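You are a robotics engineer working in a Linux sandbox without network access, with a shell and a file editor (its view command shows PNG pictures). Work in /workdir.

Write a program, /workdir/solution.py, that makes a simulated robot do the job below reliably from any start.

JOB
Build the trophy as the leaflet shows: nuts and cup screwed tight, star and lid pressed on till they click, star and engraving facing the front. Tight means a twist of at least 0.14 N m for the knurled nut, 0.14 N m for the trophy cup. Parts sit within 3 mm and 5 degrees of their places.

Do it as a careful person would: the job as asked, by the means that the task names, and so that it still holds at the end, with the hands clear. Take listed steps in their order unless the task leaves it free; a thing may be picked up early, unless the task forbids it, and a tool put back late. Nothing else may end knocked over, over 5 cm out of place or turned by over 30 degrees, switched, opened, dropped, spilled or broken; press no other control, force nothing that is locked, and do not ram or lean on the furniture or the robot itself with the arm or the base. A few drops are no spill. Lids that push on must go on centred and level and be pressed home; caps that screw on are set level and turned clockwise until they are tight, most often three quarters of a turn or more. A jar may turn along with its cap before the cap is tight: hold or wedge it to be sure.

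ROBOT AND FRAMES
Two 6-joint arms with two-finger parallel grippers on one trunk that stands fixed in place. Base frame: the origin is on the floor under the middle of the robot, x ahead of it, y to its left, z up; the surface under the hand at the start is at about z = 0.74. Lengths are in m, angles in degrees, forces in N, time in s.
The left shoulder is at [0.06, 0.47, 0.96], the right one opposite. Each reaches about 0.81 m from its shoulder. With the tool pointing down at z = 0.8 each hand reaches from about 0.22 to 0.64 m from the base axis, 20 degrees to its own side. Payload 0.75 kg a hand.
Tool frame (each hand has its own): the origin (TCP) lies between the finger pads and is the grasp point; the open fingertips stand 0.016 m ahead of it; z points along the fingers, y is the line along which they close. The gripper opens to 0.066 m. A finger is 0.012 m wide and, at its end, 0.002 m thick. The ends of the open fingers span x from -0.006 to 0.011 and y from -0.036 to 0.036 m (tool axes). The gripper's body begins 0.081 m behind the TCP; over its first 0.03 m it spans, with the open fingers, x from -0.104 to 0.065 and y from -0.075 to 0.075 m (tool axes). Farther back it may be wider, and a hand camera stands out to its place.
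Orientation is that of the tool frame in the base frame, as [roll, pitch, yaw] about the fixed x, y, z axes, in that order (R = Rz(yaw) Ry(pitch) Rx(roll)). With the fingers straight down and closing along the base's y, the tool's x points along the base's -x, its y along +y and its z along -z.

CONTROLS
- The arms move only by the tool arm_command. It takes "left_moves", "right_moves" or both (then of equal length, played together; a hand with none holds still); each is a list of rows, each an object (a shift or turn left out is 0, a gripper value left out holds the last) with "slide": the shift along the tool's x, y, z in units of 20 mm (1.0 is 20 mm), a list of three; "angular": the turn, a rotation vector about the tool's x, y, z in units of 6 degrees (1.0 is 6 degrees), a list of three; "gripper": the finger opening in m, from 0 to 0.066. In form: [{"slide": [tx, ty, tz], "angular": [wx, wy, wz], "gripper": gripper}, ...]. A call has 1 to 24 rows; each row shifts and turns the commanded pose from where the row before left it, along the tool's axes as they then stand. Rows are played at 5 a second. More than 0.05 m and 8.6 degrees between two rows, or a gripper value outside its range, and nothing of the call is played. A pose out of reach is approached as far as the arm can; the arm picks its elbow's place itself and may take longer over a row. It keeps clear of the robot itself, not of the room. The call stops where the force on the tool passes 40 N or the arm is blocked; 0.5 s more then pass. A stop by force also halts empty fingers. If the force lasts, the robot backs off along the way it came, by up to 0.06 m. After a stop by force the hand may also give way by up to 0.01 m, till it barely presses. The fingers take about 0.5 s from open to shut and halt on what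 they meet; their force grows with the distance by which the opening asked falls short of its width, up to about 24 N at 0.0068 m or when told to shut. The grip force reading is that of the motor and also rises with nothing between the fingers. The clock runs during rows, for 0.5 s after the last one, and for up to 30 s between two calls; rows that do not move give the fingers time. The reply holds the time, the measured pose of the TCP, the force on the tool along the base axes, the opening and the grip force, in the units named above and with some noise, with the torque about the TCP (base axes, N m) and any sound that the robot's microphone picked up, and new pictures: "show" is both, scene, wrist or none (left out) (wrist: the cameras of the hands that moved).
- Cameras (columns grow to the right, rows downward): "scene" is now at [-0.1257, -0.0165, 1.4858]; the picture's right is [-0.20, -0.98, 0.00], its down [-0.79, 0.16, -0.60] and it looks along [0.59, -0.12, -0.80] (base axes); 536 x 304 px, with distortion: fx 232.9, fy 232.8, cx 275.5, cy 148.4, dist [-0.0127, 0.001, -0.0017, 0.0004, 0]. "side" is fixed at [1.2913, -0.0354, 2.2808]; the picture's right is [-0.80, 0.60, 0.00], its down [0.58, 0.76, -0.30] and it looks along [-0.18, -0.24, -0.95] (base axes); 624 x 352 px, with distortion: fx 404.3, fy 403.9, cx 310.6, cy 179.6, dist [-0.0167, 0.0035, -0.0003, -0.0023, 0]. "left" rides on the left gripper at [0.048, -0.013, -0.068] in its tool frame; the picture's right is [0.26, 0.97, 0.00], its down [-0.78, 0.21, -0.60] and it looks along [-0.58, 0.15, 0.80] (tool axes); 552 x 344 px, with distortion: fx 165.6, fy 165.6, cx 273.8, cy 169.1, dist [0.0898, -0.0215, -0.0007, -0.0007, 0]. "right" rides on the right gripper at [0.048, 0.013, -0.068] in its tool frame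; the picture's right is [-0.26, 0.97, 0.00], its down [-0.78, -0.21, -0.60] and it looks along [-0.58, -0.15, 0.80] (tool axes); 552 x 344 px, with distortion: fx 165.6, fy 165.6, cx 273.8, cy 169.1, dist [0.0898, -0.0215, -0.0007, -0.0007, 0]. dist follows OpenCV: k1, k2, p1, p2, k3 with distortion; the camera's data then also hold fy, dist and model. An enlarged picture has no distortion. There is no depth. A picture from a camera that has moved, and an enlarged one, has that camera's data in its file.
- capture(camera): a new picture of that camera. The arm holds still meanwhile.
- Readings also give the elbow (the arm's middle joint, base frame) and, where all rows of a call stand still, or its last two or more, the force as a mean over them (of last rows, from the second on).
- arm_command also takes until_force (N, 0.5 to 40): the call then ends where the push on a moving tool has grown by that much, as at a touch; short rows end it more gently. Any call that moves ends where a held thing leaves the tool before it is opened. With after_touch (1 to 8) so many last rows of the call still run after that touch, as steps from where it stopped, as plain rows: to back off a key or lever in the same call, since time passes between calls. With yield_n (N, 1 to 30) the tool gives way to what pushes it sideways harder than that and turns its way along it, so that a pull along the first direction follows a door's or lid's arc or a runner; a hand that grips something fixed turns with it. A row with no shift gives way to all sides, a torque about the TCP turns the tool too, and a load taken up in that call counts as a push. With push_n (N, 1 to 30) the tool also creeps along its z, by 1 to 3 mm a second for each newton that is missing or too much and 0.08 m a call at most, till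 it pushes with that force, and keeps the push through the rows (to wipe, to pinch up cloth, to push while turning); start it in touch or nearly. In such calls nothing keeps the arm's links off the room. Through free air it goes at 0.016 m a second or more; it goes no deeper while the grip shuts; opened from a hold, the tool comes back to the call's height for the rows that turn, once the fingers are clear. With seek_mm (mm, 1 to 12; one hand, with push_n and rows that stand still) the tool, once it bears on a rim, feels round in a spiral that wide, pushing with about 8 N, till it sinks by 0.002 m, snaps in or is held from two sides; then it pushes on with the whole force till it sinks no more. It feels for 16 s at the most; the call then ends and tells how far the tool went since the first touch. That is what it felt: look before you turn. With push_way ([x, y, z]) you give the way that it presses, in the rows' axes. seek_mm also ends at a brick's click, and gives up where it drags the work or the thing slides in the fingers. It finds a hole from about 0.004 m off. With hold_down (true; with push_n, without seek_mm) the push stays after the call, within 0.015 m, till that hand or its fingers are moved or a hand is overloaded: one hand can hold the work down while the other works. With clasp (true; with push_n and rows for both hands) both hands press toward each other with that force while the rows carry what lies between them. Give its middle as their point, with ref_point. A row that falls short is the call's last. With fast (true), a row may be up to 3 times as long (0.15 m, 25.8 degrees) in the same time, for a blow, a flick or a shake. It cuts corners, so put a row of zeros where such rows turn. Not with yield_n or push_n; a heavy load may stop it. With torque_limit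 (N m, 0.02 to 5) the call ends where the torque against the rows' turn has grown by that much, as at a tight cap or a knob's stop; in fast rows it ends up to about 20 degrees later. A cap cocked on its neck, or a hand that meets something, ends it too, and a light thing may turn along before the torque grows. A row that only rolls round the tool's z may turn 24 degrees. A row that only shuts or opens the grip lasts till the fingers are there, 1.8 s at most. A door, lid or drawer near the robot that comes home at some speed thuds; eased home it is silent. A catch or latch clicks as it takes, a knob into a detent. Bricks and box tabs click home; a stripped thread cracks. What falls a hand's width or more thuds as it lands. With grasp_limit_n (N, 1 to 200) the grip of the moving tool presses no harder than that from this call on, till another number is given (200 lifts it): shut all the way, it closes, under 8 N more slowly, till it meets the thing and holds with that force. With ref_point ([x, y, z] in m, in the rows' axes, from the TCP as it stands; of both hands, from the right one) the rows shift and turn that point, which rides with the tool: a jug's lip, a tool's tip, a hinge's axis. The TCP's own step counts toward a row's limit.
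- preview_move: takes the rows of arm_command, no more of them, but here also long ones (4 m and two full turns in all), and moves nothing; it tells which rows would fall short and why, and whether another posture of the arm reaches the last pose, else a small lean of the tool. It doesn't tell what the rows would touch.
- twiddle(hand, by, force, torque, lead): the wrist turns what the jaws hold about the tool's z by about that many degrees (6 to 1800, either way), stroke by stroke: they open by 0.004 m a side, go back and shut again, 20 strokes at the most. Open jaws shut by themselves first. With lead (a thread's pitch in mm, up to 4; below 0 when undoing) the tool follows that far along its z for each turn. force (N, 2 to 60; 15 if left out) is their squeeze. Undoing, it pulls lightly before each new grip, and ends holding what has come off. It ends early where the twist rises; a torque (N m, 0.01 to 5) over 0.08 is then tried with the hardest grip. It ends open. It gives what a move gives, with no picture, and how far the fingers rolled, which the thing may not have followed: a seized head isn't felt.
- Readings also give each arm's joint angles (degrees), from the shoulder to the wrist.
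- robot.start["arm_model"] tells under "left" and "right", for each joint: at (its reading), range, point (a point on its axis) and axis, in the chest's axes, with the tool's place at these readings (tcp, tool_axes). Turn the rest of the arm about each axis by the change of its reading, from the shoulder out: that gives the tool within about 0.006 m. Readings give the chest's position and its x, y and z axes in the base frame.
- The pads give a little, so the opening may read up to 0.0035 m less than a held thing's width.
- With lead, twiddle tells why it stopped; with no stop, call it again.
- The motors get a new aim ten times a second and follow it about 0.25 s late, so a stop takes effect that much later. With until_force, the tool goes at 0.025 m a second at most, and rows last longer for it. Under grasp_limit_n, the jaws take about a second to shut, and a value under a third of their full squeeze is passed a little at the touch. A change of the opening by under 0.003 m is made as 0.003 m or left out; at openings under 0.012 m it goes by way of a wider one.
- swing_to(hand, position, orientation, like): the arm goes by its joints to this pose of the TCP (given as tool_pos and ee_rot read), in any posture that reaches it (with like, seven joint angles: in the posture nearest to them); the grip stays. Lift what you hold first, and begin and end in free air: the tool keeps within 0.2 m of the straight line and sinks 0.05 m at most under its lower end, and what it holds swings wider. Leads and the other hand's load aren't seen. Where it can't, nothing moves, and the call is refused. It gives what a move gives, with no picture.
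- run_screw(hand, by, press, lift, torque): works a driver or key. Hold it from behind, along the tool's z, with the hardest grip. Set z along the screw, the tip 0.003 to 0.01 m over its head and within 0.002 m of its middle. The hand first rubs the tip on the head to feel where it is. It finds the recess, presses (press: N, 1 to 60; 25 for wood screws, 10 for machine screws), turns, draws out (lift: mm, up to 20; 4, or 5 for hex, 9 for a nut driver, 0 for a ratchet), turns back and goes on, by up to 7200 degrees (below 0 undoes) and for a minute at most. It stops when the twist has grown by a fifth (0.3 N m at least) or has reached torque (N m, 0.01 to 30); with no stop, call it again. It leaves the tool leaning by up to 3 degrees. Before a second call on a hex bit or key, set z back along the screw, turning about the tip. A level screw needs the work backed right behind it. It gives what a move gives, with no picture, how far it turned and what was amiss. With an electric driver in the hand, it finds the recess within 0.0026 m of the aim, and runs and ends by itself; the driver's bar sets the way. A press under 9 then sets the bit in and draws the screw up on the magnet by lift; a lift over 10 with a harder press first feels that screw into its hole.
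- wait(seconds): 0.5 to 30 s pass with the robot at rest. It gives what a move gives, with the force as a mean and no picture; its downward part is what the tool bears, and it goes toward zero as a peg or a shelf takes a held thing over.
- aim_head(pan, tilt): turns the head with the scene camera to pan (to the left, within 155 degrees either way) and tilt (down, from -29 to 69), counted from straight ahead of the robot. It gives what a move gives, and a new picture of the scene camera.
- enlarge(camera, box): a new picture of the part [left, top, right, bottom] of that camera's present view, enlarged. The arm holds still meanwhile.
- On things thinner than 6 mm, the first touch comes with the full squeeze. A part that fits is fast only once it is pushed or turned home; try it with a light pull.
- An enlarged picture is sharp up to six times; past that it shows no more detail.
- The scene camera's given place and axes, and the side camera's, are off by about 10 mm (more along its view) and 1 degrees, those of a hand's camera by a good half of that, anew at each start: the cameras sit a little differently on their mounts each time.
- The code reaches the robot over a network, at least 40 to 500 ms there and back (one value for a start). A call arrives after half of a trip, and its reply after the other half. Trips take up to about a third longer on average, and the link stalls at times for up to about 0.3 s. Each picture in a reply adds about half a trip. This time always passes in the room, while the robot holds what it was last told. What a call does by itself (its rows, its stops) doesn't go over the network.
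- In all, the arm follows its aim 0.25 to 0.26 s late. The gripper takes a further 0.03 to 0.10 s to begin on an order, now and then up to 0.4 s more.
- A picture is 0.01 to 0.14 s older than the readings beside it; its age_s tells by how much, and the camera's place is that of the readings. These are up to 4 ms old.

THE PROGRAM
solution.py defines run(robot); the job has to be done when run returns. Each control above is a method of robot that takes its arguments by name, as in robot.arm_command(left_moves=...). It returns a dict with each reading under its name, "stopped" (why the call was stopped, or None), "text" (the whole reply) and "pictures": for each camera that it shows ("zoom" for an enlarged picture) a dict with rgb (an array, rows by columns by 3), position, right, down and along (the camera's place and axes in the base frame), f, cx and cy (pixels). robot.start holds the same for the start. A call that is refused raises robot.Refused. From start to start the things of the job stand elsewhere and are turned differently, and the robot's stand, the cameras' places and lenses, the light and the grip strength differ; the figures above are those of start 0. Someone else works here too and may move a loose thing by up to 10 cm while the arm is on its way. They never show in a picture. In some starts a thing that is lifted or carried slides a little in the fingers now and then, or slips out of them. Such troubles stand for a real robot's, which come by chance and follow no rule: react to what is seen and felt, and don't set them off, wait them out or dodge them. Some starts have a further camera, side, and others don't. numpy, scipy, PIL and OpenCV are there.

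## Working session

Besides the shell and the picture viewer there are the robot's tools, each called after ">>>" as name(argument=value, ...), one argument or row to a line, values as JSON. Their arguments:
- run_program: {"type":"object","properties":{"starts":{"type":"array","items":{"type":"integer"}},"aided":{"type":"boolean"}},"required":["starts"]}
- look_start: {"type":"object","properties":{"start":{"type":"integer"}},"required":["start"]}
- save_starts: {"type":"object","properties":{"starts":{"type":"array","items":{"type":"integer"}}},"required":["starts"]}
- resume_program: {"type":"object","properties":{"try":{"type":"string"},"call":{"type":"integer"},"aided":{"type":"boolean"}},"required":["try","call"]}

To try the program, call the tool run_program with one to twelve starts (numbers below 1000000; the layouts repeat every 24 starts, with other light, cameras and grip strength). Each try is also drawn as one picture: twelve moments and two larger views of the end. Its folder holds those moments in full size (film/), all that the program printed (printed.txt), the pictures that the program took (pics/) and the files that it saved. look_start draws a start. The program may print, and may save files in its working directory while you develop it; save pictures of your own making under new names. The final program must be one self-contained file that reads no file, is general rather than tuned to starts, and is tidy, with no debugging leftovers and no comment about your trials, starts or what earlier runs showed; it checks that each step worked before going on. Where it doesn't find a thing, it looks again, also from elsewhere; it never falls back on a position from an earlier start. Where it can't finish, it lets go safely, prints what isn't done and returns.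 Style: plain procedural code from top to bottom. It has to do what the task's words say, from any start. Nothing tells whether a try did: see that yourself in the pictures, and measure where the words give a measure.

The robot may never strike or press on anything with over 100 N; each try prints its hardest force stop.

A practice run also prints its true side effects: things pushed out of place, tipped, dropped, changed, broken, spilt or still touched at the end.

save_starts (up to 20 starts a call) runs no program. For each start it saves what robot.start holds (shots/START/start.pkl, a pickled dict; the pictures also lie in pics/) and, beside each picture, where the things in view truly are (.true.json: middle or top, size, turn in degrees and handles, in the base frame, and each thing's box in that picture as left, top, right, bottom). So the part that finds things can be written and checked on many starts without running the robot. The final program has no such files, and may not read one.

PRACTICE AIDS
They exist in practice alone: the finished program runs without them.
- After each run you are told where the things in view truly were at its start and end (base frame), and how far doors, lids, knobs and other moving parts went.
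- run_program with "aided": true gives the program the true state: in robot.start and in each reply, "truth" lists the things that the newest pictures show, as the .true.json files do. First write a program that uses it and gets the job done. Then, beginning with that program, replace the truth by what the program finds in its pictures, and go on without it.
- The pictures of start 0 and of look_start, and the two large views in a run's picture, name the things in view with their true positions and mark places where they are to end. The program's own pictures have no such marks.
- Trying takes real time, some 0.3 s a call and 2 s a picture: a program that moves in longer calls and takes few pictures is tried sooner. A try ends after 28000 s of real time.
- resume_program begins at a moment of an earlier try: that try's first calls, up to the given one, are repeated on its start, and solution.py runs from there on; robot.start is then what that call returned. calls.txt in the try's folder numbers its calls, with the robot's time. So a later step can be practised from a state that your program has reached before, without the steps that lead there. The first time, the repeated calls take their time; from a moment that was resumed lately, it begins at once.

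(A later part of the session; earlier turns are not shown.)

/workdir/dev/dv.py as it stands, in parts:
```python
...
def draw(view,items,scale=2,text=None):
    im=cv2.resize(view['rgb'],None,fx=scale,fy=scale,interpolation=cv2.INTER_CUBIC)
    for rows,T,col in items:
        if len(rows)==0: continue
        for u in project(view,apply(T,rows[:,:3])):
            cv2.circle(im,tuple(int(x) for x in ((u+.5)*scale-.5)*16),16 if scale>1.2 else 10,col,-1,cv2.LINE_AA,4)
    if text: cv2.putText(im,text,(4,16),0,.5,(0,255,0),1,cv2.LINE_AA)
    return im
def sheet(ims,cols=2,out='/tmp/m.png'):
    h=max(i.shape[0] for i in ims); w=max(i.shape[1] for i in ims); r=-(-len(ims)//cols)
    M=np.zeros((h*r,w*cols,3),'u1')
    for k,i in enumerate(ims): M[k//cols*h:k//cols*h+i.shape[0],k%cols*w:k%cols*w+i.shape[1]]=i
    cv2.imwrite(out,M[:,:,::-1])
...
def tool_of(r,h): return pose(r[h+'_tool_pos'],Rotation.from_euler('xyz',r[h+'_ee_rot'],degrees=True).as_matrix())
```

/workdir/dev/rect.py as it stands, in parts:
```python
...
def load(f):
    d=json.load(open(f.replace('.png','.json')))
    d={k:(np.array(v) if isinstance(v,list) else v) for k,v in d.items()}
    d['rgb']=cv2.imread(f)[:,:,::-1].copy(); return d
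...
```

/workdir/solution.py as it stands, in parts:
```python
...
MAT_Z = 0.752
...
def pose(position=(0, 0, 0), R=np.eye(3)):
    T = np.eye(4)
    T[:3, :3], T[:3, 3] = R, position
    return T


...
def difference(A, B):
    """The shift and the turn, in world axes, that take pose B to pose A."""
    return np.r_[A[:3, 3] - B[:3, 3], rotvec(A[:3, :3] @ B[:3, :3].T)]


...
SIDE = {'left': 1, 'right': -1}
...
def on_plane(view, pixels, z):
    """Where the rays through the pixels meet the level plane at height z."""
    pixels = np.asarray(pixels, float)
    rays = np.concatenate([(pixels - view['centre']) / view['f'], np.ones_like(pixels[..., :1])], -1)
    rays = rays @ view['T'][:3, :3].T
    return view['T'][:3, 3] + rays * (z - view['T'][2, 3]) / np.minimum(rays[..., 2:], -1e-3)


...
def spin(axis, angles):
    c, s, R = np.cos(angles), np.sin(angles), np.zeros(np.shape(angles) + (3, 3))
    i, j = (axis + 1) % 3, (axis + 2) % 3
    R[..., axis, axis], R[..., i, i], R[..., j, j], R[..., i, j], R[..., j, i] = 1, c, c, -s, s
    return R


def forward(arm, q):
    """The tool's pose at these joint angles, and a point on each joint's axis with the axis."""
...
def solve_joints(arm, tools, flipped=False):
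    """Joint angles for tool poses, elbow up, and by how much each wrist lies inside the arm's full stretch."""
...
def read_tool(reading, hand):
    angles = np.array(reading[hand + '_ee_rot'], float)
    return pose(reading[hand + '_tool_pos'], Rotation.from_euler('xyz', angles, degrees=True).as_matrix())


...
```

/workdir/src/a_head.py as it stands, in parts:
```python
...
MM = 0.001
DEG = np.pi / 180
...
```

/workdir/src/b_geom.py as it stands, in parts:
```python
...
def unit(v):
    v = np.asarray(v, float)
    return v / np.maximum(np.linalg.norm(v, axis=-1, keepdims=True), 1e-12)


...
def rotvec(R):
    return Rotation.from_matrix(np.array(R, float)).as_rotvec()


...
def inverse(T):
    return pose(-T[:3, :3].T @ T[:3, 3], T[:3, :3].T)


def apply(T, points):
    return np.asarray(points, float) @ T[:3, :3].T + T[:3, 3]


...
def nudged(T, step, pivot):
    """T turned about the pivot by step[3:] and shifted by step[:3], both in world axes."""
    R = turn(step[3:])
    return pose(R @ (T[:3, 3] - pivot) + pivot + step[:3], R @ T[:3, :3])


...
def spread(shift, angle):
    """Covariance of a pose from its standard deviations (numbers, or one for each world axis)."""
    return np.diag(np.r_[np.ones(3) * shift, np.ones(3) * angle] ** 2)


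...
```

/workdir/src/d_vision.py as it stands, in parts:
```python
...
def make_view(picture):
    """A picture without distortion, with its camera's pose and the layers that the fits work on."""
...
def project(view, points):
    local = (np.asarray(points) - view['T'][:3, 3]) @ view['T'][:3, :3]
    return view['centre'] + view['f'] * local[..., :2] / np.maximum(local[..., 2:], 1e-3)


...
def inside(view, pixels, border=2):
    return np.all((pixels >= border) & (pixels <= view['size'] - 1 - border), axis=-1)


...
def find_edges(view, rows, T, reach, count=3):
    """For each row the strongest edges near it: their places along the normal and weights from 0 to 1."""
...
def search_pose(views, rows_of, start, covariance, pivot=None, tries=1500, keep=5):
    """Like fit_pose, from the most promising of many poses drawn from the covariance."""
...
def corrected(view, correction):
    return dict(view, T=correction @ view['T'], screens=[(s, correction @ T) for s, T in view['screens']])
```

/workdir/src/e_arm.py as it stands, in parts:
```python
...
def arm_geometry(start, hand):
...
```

View /tmp/m.png

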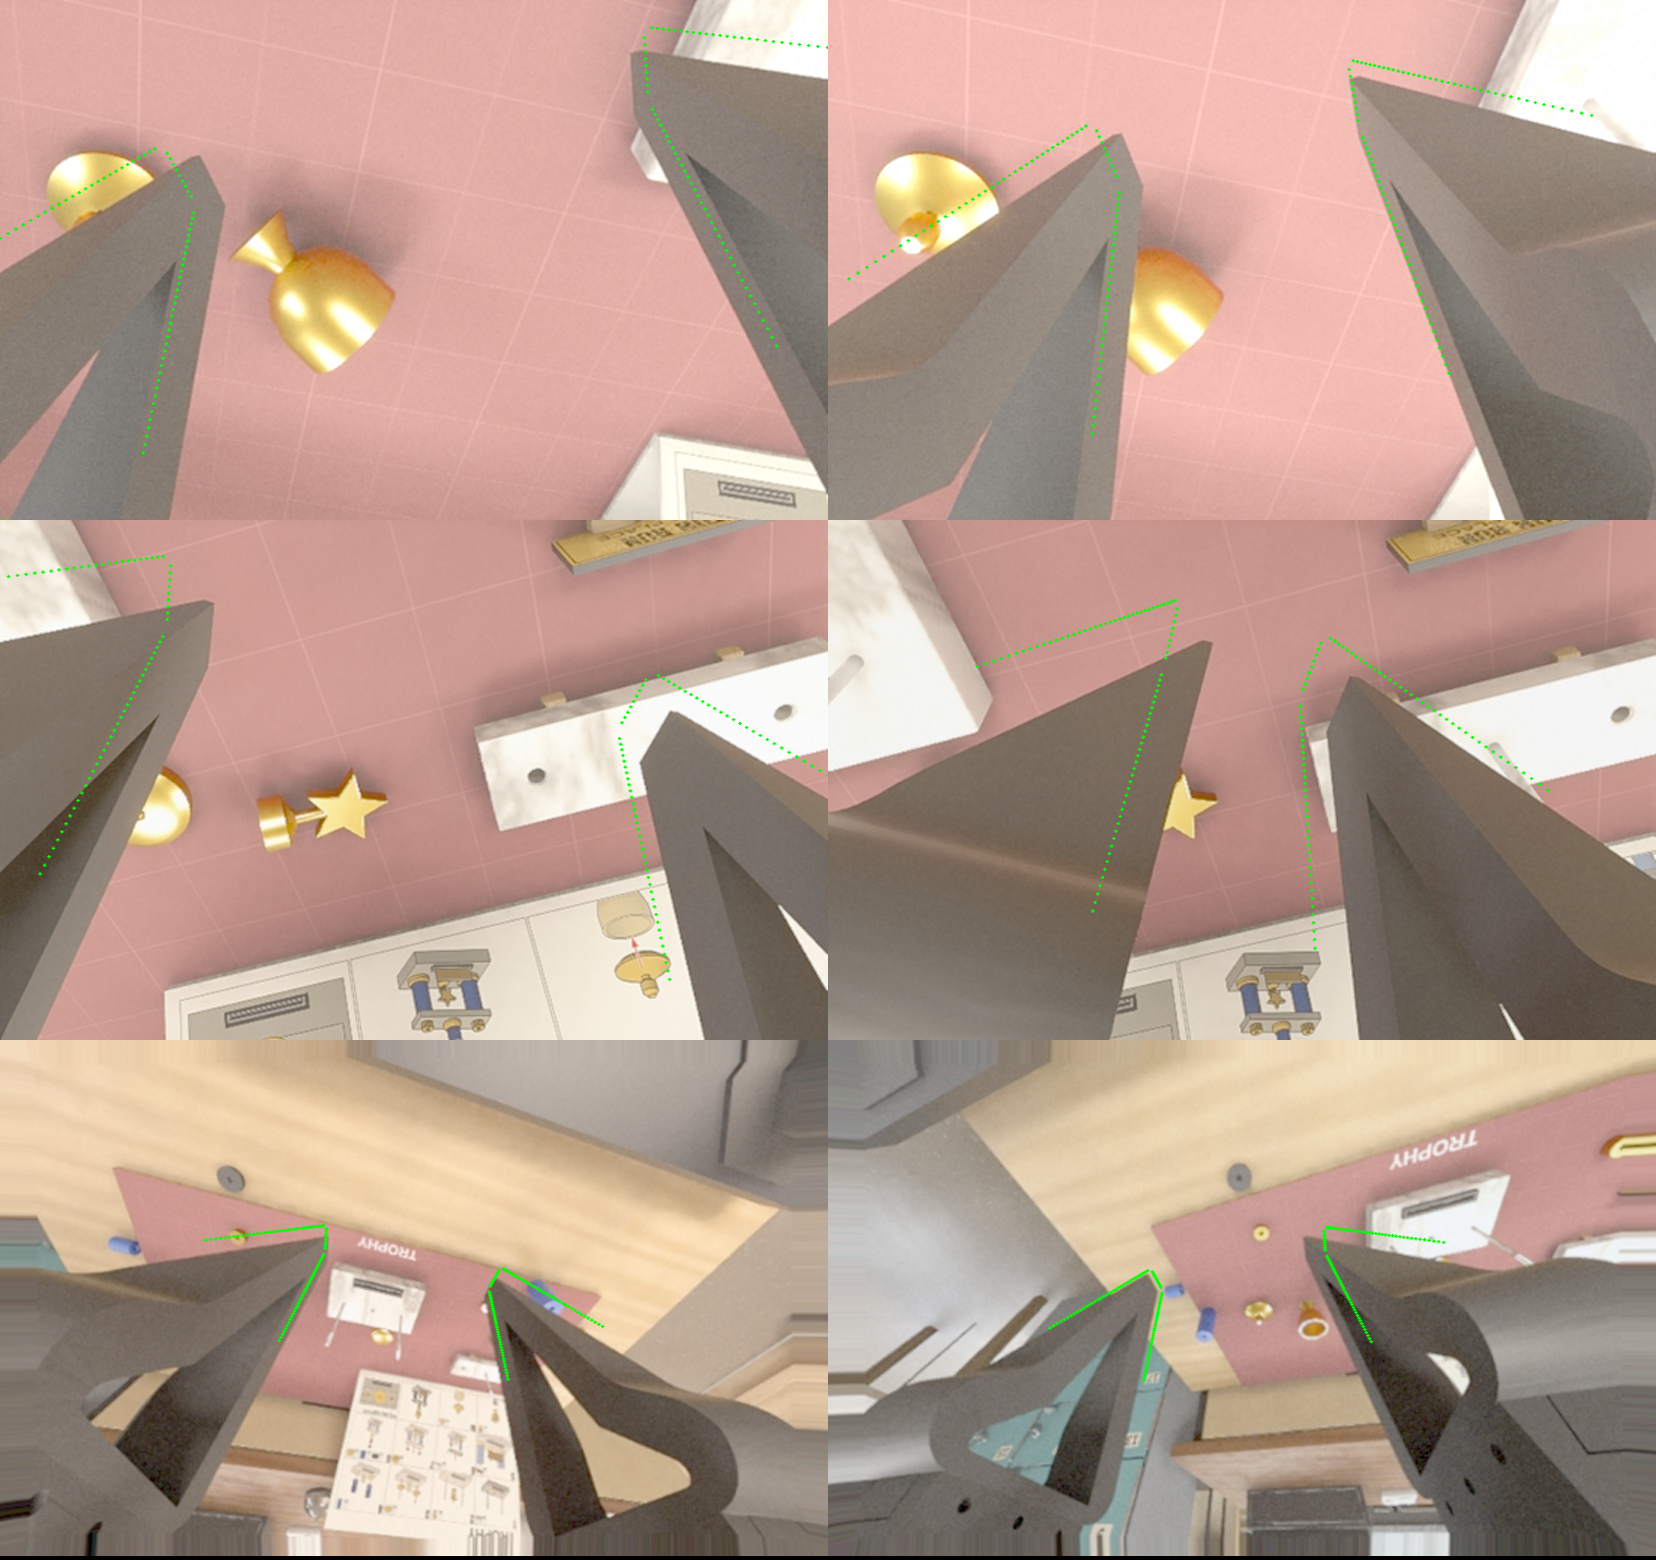

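```bash
cd /workdir; cat > dev/m10.py <<'E'
from dv import *
from scipy.optimize import least_squares
from scipy.sparse import lil_matrix
# lines: tip inner edge, inner -x edge, outer +x edge, inner +x edge, tip end edge
def lines(w,p,s):
    xa,xb,t,ka,kb,ki,ko,kc,dw,kt=p; zt=16; y=w/2+dw
    A=np.array([xa,y,zt]); B=np.array([xb,y,zt]); Bo=np.array([xb,y+t,zt])
    L=[(A+[0,kt,0],B),(A+[0,kt,0],A+[-ka*36,ki*36,-36]),(Bo,Bo+[kb*36,ko*36,-36]),(B,B+[kb*36,kc*36,-36])]
    return np.array(L)*[1,s,1]*MM
def rows_for(w,p,eye,fixed=None):
    rows=[]; vis=[]
    for i,s in enumerate((1,-1)):
        L=lines(w,p,s); n=np.cross(L[0,1]-L[0,0],L[1,1]-L[1,0]); n*=-s*np.sign(n[1])
        front=n@(eye-L[0,0])>0 if fixed is None else fixed[i]; vis.append(front)
        for (a,b),m in zip(L[[0,1,2] if front else [3,2]],(8,22,22) if front else (22,22)):
            P=a+(b-a)*np.linspace(.08,.92,m)[:,None]; rows.append(np.c_[P,np.tile(unit(b-a),(m,1)),np.zeros(m)])
    return np.vstack(rows),vis
p=np.array([-2,9,1.2,0.33,0.2,0.075,0.45,0.075,0,0])
G=[]
for s in range(20):
    st=pickle.load(open(f'shots/{s}/start.pkl','rb'))
    for h in ('left','right'): G.append([(make_view(st['pictures'][h]),tool_of(st,h),st[h+'_grip_width']*1000)])
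for run in ('008_start2','008_start9'):
    D=pickle.load(open(f'runs/{run}/log.pkl','rb'))
    for h in ('left','right'):
        G.append([(make_view(z),tool_of(r,h),r[h+'_grip_width']*1000) for hh,r,pic,z in D['views'] if hh==h][:4])
D=pickle.load(open('runs/009_start11/log.pkl','rb'))
for h in ('left','right'):
    G.append([(make_view(z),tool_of(r,h),r[h+'_grip_width']*1000) for hh,r,pic,z in D['fing']+D['views'][::4] if hh==h])
for g in G:
    for i,(v,T,w) in enumerate(g): v=corrected(v,inverse(T)); v['w']=w; g[i]=v
X=[np.zeros(6) for g in G]; cam=lambda g:g[0]['T'][:3,3]
def rows_of(v,T):
    r=rows_for(v['w'],p,apply(inverse(T),v['T'][:3,3]))[0]; return r[inside(v,project(v,apply(T,r[:,:3])))]
for it in range(4):
    obs=[];sh=[]
    for k,g in enumerate(G):
        f=search_pose(g,rows_of,np.eye(4),spread(.0045,.5*DEG),cam(g),3000,6); sh.append(f['share'])
        X[k]=np.r_[apply(f['T'],cam(g))-cam(g),rotvec(f['T'][:3,:3])]
        for v in g:
            rows,vis=rows_for(v['w'],p,apply(inverse(f['T']),cam(g))); n,pl,wt=find_edges(v,rows,f['T'],6 if it<2 else 3)
            px=project(v,apply(f['T'],rows[:,:3])); m=pl-(px*n).sum(1)[:,None]; j=(wt/(1+(m/3)**2)).argmax(1); a=np.arange(len(j))
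            obs.append((k,v,tuple(vis),n,pl[a,j],wt[a,j]*inside(v,px)))
    NP=len(p)
    def res(x):
        out=[]; Ts=[nudged(np.eye(4),x[NP+6*k:NP+6+6*k],cam(G[k])) for k in range(len(G))]
        R={key:rows_for(key[0],x[:NP],None,key[1])[0] for key in set((o[1]['w'],o[2]) for o in obs)}
        for k,v,vis,n,pl,wt in obs:
            m=(pl-(project(v,apply(Ts[k],R[(v['w'],vis)][:,:3]))*n).sum(1)); out.append(wt*m/np.sqrt(1+abs(m))*.7)
        return np.concatenate(out+[(x[NP:].reshape(-1,6)/([.004]*3+[.5*DEG]*3)).ravel()])
    x0=np.r_[p,np.concatenate(X)]; N=len(res(x0)); S=lil_matrix((N,len(x0)),dtype=int); S[:,:NP]=1; r0=0
    for o in obs: S[r0:r0+len(o[3]),NP+6*o[0]:NP+6+6*o[0]]=1; r0+=len(o[3])
    for j in range(6*len(G)): S[r0+j,NP+j]=1
    r=least_squares(res,x0,jac_sparsity=S,x_scale=np.r_[[1,1,1,.03,.03,.03,.03,.03,1,1],([.001]*3+[.003]*3)*len(G)],max_nfev=25); p=r.x[:NP]; XX=r.x[NP:].reshape(-1,6)
    print(np.round(p,3).tolist(),np.median(sh).round(2),np.min(sh).round(2),'mean',XX.mean(0)*1000,'sd',XX.std(0)*1000)
ims=[]
for k,i in ((44,0),(44,3),(45,0),(45,2),(40,0),(43,0)):
    v=G[k][i]; v=dict(v,rgb=(255*(v['rgb']/255.)**.5).astype('u1')); T=nudged(np.eye(4),XX[k],cam(G[k]))
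    ims.append(draw(v,[(rows_of(v,T),T,(0,255,0))],1.5))
sheet(ims)
print((XX*1000).round(1)[-6:]); print(np.round(sh,2)); print(np.sort(np.linalg.norm(XX[:,:3],axis=1)*1000))
E
time python dev/m10.py
```

```text
[-2.026, 7.587, 2.777, 0.352, 0.205, 0.098, 0.422, 0.105, -0.121, 0.132] 0.85 0.59 mean [-0.    0.33  0.83  0.44  0.15  1.1 ] sd [5.34 3.15 6.18 3.82 3.58 6.2 ]
[-1.876, 7.605, 2.644, 0.357, 0.205, 0.098, 0.424, 0.104, -0.053, 0.027] 0.97 0.6 mean [0.   0.5  0.9  0.32 0.2  1.19] sd [5.39 3.12 6.26 3.77 3.49 6.22]
[-1.876, 7.611, 2.623, 0.357, 0.204, 0.098, 0.425, 0.104, -0.052, 0.021] 0.97 0.58 mean [0.   0.5  0.91 0.35 0.2  1.18] sd [5.38 3.12 6.26 3.81 3.48 6.22]
[-1.875, 7.611, 2.624, 0.357, 0.204, 0.098, 0.426, 0.104, -0.051, 0.02] 0.97 0.58 mean [0.   0.5  0.91 0.35 0.2  1.19] sd [5.39 3.11 6.25 3.81 3.46 6.21]
[[ -5.5   0.1   4.1   0.5  -5.5   2. ]
 [ -9.4  -0.4  14.2   0.6   4.1   1. ]
 [ -0.8   4.6   2.5  -0.9   5.1  10.2]
 [ -5.4   2.4   7.9  -4.3   1.   -0.4]
 [ -3.3   5.9   0.3   2.9 -15.4   0.5]
 [ -6.4   0.9   8.8   4.7  -2.5   8.5]]
[0.97 0.99 0.97 0.99 0.98 0.97 0.98 0.99 0.95 0.98 0.99 0.97 0.99 0.71 0.99 0.92 0.98 0.94 0.98 0.98 0.98 0.99 0.97 0.97 0.96 0.97 0.95 0.99 0.96 0.58 0.94 0.97 0.98
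 0.96 0.98 0.99 0.97 0.99 0.99 0.96 0.88 0.87 0.85 0.78 0.79 0.85]
[ 2.28  3.72  3.73  4.37  4.54  5.02  5.12  5.26  5.26  5.27  5.31  5.7   5.96  6.05  6.15  6.33  6.78  6.82  6.83  6.95  6.95  7.48  8.13  8.29  8.29  8.44  9.23  9.25
  9.26  9.28  9.35  9.68  9.89  9.94 10.77 10.89 10.92 11.14 11.5  11.76 11.86 11.96 12.24 14.18 15.85 17.04]
real	0m33.828s
user	0m31.653s
sys	0m1.897s
```

View /tmp/m.png

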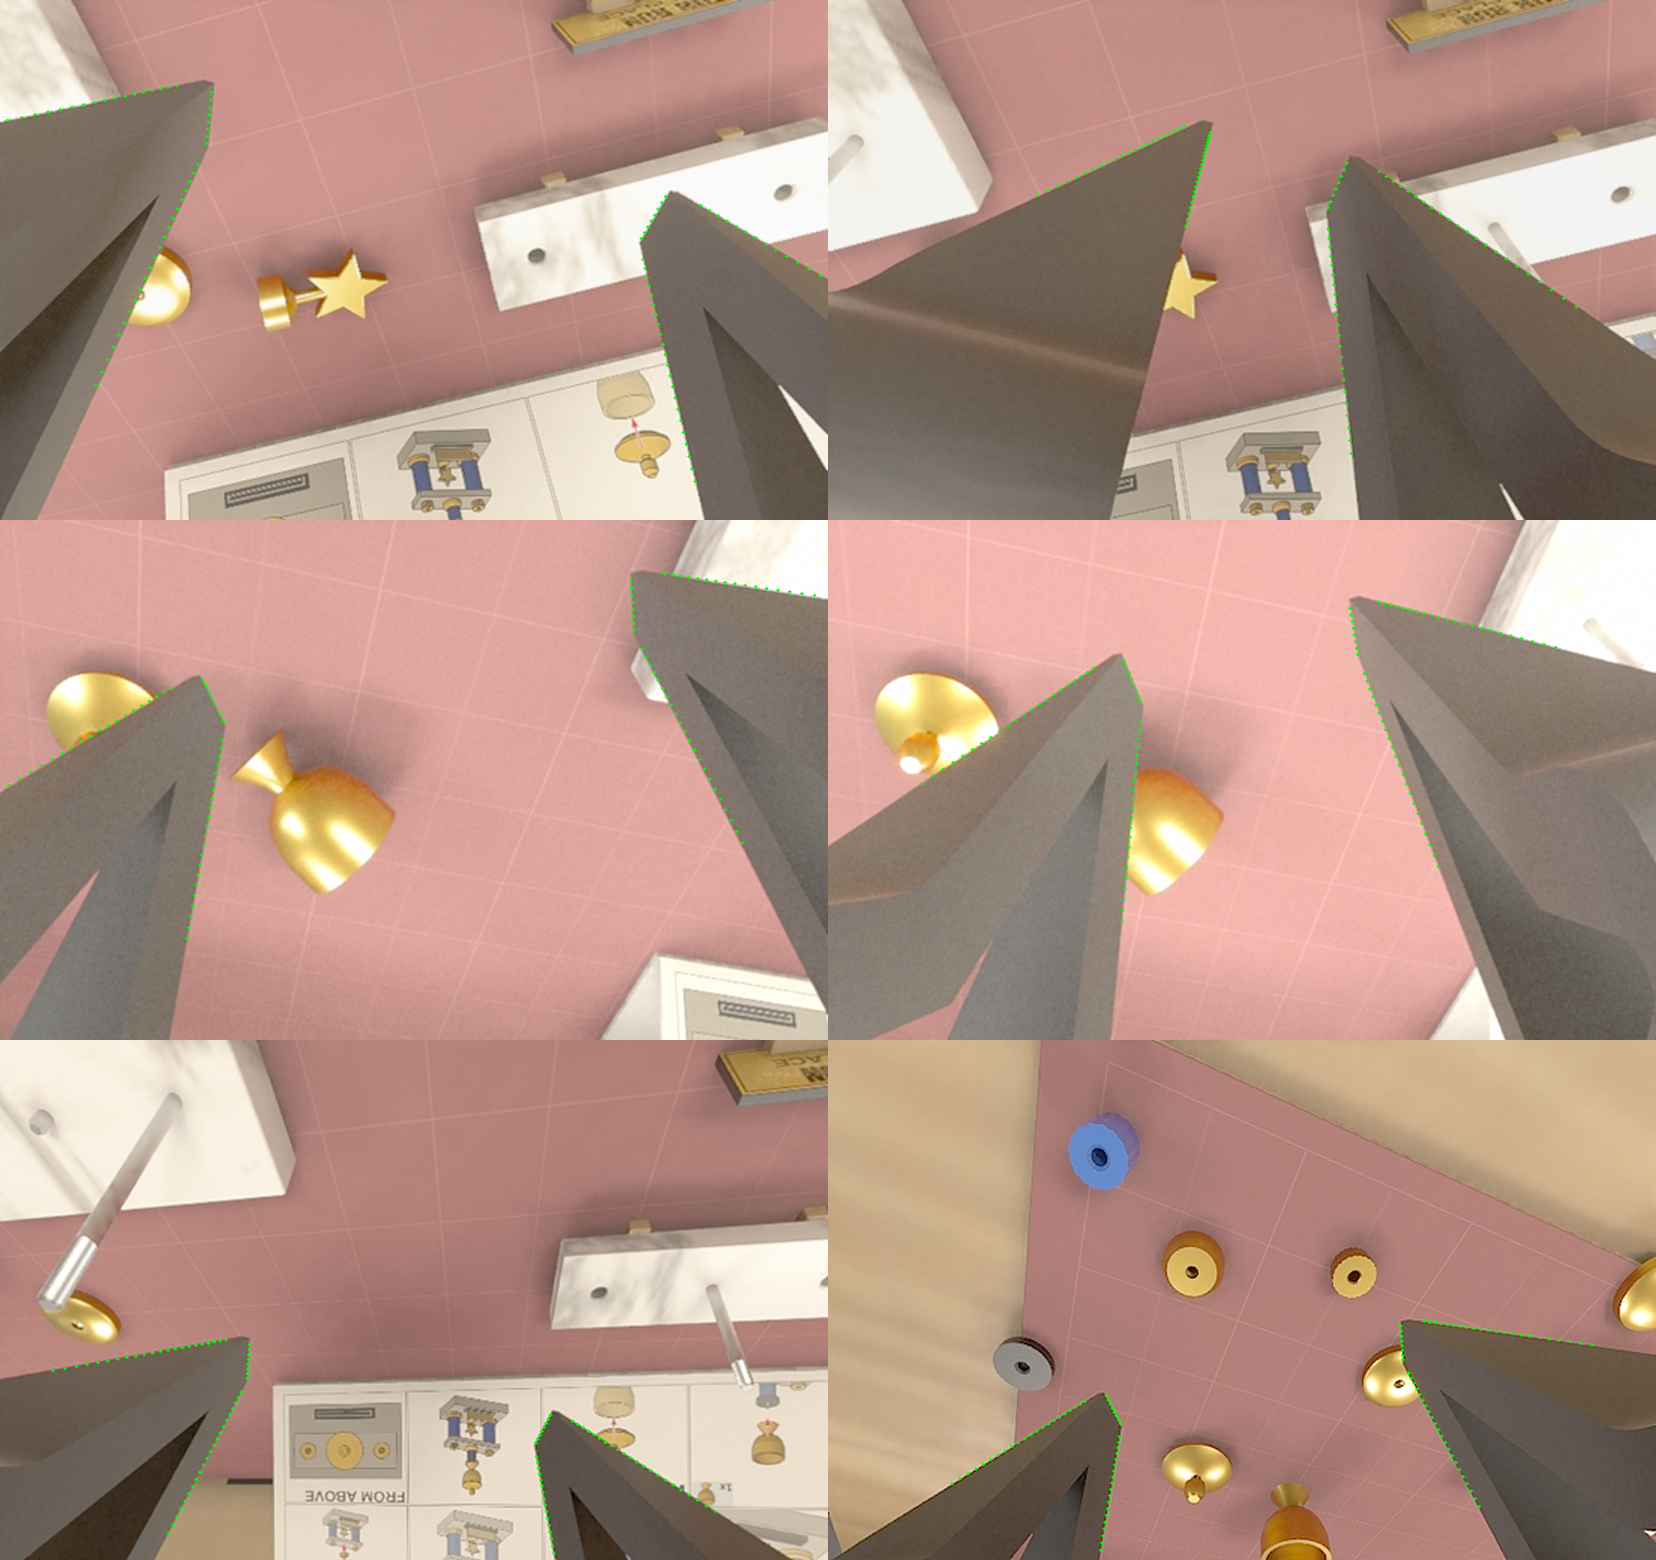

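```bash
cd /workdir
cat dev/e4.py | head -60; python - <<'E'
import sys; sys.path.insert(0,'dev')
from dv import *
st=pickle.load(open('shots/0/start.pkl','rb'))
for h in SIDE: print(arm_geometry(st,h)['limits']/DEG)
print({k:(v if k not in('pictures','arm_model','text') else '..') for k,v in st.items()})
E
```

```text
def run(robot):
    LAST['r']=r=robot.start
    out={'start':{k:v for k,v in r.items() if k!='pictures'},'views':[],'scene':[]}
    b=[t for t in r['truth'] if t['name']=='engraved plate'][0]['centre']; b=np.array([b[0]-0.035,b[1]-0.3,0.752])
    goto(robot,'left',[0.28,0.52,1.05],DOWN)
    goto(robot,'right',[0.28,-0.52,1.05],DOWN)
    r=robot.aim_head(pan=0,tilt=48); pic=r['pictures']['scene']
    k=1050/pic['f']
    out['scene'].append(zoom(robot,'scene',pic,[b[0]+0.0,b[1],0.76],k/2.6))
    for x in (b[0]-0.13,b[0]+0.09):
        for y in (-0.31,0,0.31):
            out['scene'].append(zoom(robot,'scene',pic,[x,b[1]+y,0.76],k))
    rng=np.random.default_rng(int(pic['f']*10))
    if NV:
      for h,s in (('left',1),('right',-1)):
        for i in range(NV):
            while 1:
                P=np.array([rng.uniform(b[0]-0.12,b[0]+0.1),b[1]+s*rng.uniform(0.0,0.33),rng.uniform(0.92,0.96)])
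                d=P[:2]-[0.06,s*0.47]; az=np.degrees(np.arctan2(d[1],d[0]))+rng.uniform(-35,35); R=lean(az,rng.uniform(0,35))
                if np.linalg.norm(P-0.2*R[:,2]-[0.06,s*0.47,0.96])<0.595: break
            r=goto(robot,h,P,R)
            r=robot.arm_command(**{h+'_moves':[{}]*2},show='wrist'); LAST['r']=r
            z=robot.enlarge(camera=h,box=[122,20,430,212])['pictures']['zoom']
            out['views'].append((h,{k:v for k,v in r.items() if k!='pictures'},r['pictures'][h],z))
        goto(robot,h,[0.28,s*0.52,1.05],DOWN)
    pickle.dump(out,open('log.pkl','wb'))
[[-175.  175.]
 [-104.   70.]
 [   2.  178.]
 [-175.  175.]
 [-105.  126.]
 [-175.  175.]]
[[-175.  175.]
 [-104.   70.]
 [   2.  178.]
 [-175.  175.]
 [-105.  126.]
 [-175.  175.]]
{'stopped': None, 'text': '..', 'clock': 0.0, 'left_tool_pos': [0.3405, 0.0976, 1.0236], 'left_ee_rot': [179.3, -0.5, 179.9], 'left_ft_force': [0.8, -0.3, 0.5], 'left_ft_torque': [-0.02, -0.01, 0.03], 'left_grip_width': 0.066, 'left_finger_force': 0.1, 'left_joint angles': [53.0, 22.5, 0.0, 65.8, 0.0, 92.6, 52.9], 'left_elbow': [0.1621, 0.3341, 1.214], 'right_tool_pos': [0.3766, -0.2804, 1.0254], 'right_ee_rot': [-179.6, -0.5, -179.9], 'right_ft_force': [-0.2, 0.9, -0.5], 'right_ft_torque': [0.02, -0.02, 0.02], 'right_grip_width': 0.066, 'right_finger_force': 0.0, 'right_joint angles': [30.9, 2.6, 0.0, 93.5, 0.0, 84.6, 30.8], 'right_elbow': [0.1229, -0.4321, 1.257], 'chest position': [0.0001, -0.0, 0.9599], 'chest axes': [[1.0, 0.0, 0.0], [0.0, 1.0, 0.0], [0.0, 0.0, 1.0]], 'head pan, tilt': [-11.5, 53.2], 'pictures': '..', 'arm_model': '..'}
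```

```bash
cd /workdir; cat > dev/e6.py <<'E'
import pickle, time
def lean_pose(P,az,th):
    return pose(P,spin(2,az*DEG)@spin(1,-th*DEG)@np.diag([-1.,1,-1]))
def run(robot):
    t0=time.time()
    S={'r':robot.start}; arms={h:arm_geometry(robot.start,h) for h in SIDE}; cmd={h:read_tool(robot.start,h) for h in SIDE}
    out={'start':{k:v for k,v in robot.start.items() if k!='pictures'},'moves':[],'scene':[]}
    def play(P):
        rows={h:[] for h in P}; n=max(len(p) for p in P.values())
        for h in P:
            for T in [cmd[h]]*(n-len(P[h]))+P[h]:
                d=inverse(cmd[h])@T; cmd[h]=T
                rows[h].append({'slide':list(d[:3,3]/0.02),'angular':list(rotvec(d[:3,:3])/DEG/6)})
        for i in range(0,n,24):
            S['r']=robot.arm_command(**{h+'_moves':rows[h][i:i+24] for h in P})
            if S['r']['stopped']: print(S['r']['stopped'])
        return {k:v for k,v in S['r'].items() if k not in('pictures','text')}
    def line(h,T):
        a=solve_joints(arms[h],cmd[h])[0]; b=solve_joints(arms[h],T)[0]
        for n in range(1,200):
            P=[forward(arms[h],a+(b-a)*i/n)[0] for i in range(n+1)]
            D=np.array([difference(x,y) for x,y in zip(P[1:],P)])
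            if np.linalg.norm(D[:,:3],axis=1).max()<0.045 and np.linalg.norm(D[:,3:],axis=1).max()<8.3*DEG: return P[1:]
    play({h:line(h,lean_pose([0.28,s*0.52,1.05],0,0)) for h,s in SIDE.items()})
    pic=robot.aim_head(pan=0,tilt=48)['pictures']['scene']; v=make_view(pic); out['scene'].append(pic)
    px=np.argwhere(v['red'])[:,::-1]; P=on_plane(v,px,MAT_Z); m=np.zeros(v['red'].shape,'u1'); ok=(P[:,0]>.3)&(P[:,0]<1.05)&(abs(P[:,1])<.7)
    m[px[ok,1],px[ok,0]]=1; n,lab,st,_=cv2.connectedComponentsWithStats(cv2.morphologyEx(m,cv2.MORPH_OPEN,np.ones((3,3))))
    P=on_plane(v,np.argwhere(lab==1+st[1:,4].argmax())[:,::-1],MAT_Z); lo,hi=np.percentile(P,[0.5,99.5],axis=0)
    b=np.array([lo[0]+.265-.145,(lo[1]+hi[1])/2]); print('base',b.round(3),(hi-lo).round(3))
    def zoom(p,f):
        c=project(v,p); half=v['size']/2*v['f']/f
        return robot.enlarge(camera='scene',box=[int(x) for x in np.r_[c-half,c+half]])['pictures']['zoom']
    out['scene'].append(zoom([b[0],b[1],.76],400))
    for x in (b[0]-0.14,b[0]+0.09):
        for y in (-0.33,0,0.33): out['scene'].append(zoom([x,b[1]+y,0.76],1000))
    t1=time.time(); rng=np.random.default_rng(int(pic['f']*10))
    if int(pic['f']*10)%3==0:
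      for i in range(9):
        T={}
        for h,s in SIDE.items():
            while 1:
                P=np.array([rng.uniform(.3,.68),s*rng.uniform(.2,.5),rng.uniform(.9,.98)]); d=P[:2]-[.06,s*.47]
                if P[0]>.55 and s>0: continue
                T[h]=lean_pose(P,np.degrees(np.arctan2(d[1],d[0]))+rng.uniform(-40,40),rng.uniform(0,55)); q,sp=solve_joints(arms[h],T[h])
                if .01<sp<.15 and abs(q[5])<2 and abs(q[3])<1.8 and .25<q[4]<2 and P[1]*s-T[h][1,2]*s*.2>.15: break
        r=play({h:line(h,T[h]) for h in SIDE}); out['moves'].append(('far',dict(cmd),r))
        r=play({h:[cmd[h]]*1 for h in SIDE}); out['moves'].append(('still',dict(cmd),r))
        q={h:solve_joints(arms[h],cmd[h])[0] for h in SIDE}
        for k in range(2):
            sg=rng.choice([-1,1],6) if k==0 else -sg
            for amp,n in ((1.5,2),(0.3,1)):
                P={}
                for h in SIDE:
                    P[h]=[forward(arms[h],q[h]+sg*amp*DEG*np.array([1,1,1.5,1.5,1.5,1.5])*(j+1)/n)[0] for j in range(n)]; q[h]=q[h]+sg*amp*DEG*np.array([1,1,1.5,1.5,1.5,1.5])
                r=play(P); out['moves'].append(('step%g'%amp,dict(cmd),r))
    print('clock',S['r']['clock'],'real',round(t1-t0),round(time.time()-t1))
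    pickle.dump(out,open('log.pkl','wb'))
E
cat src/*.py dev/e6.py > solution.py
```

```text
(no output)
```

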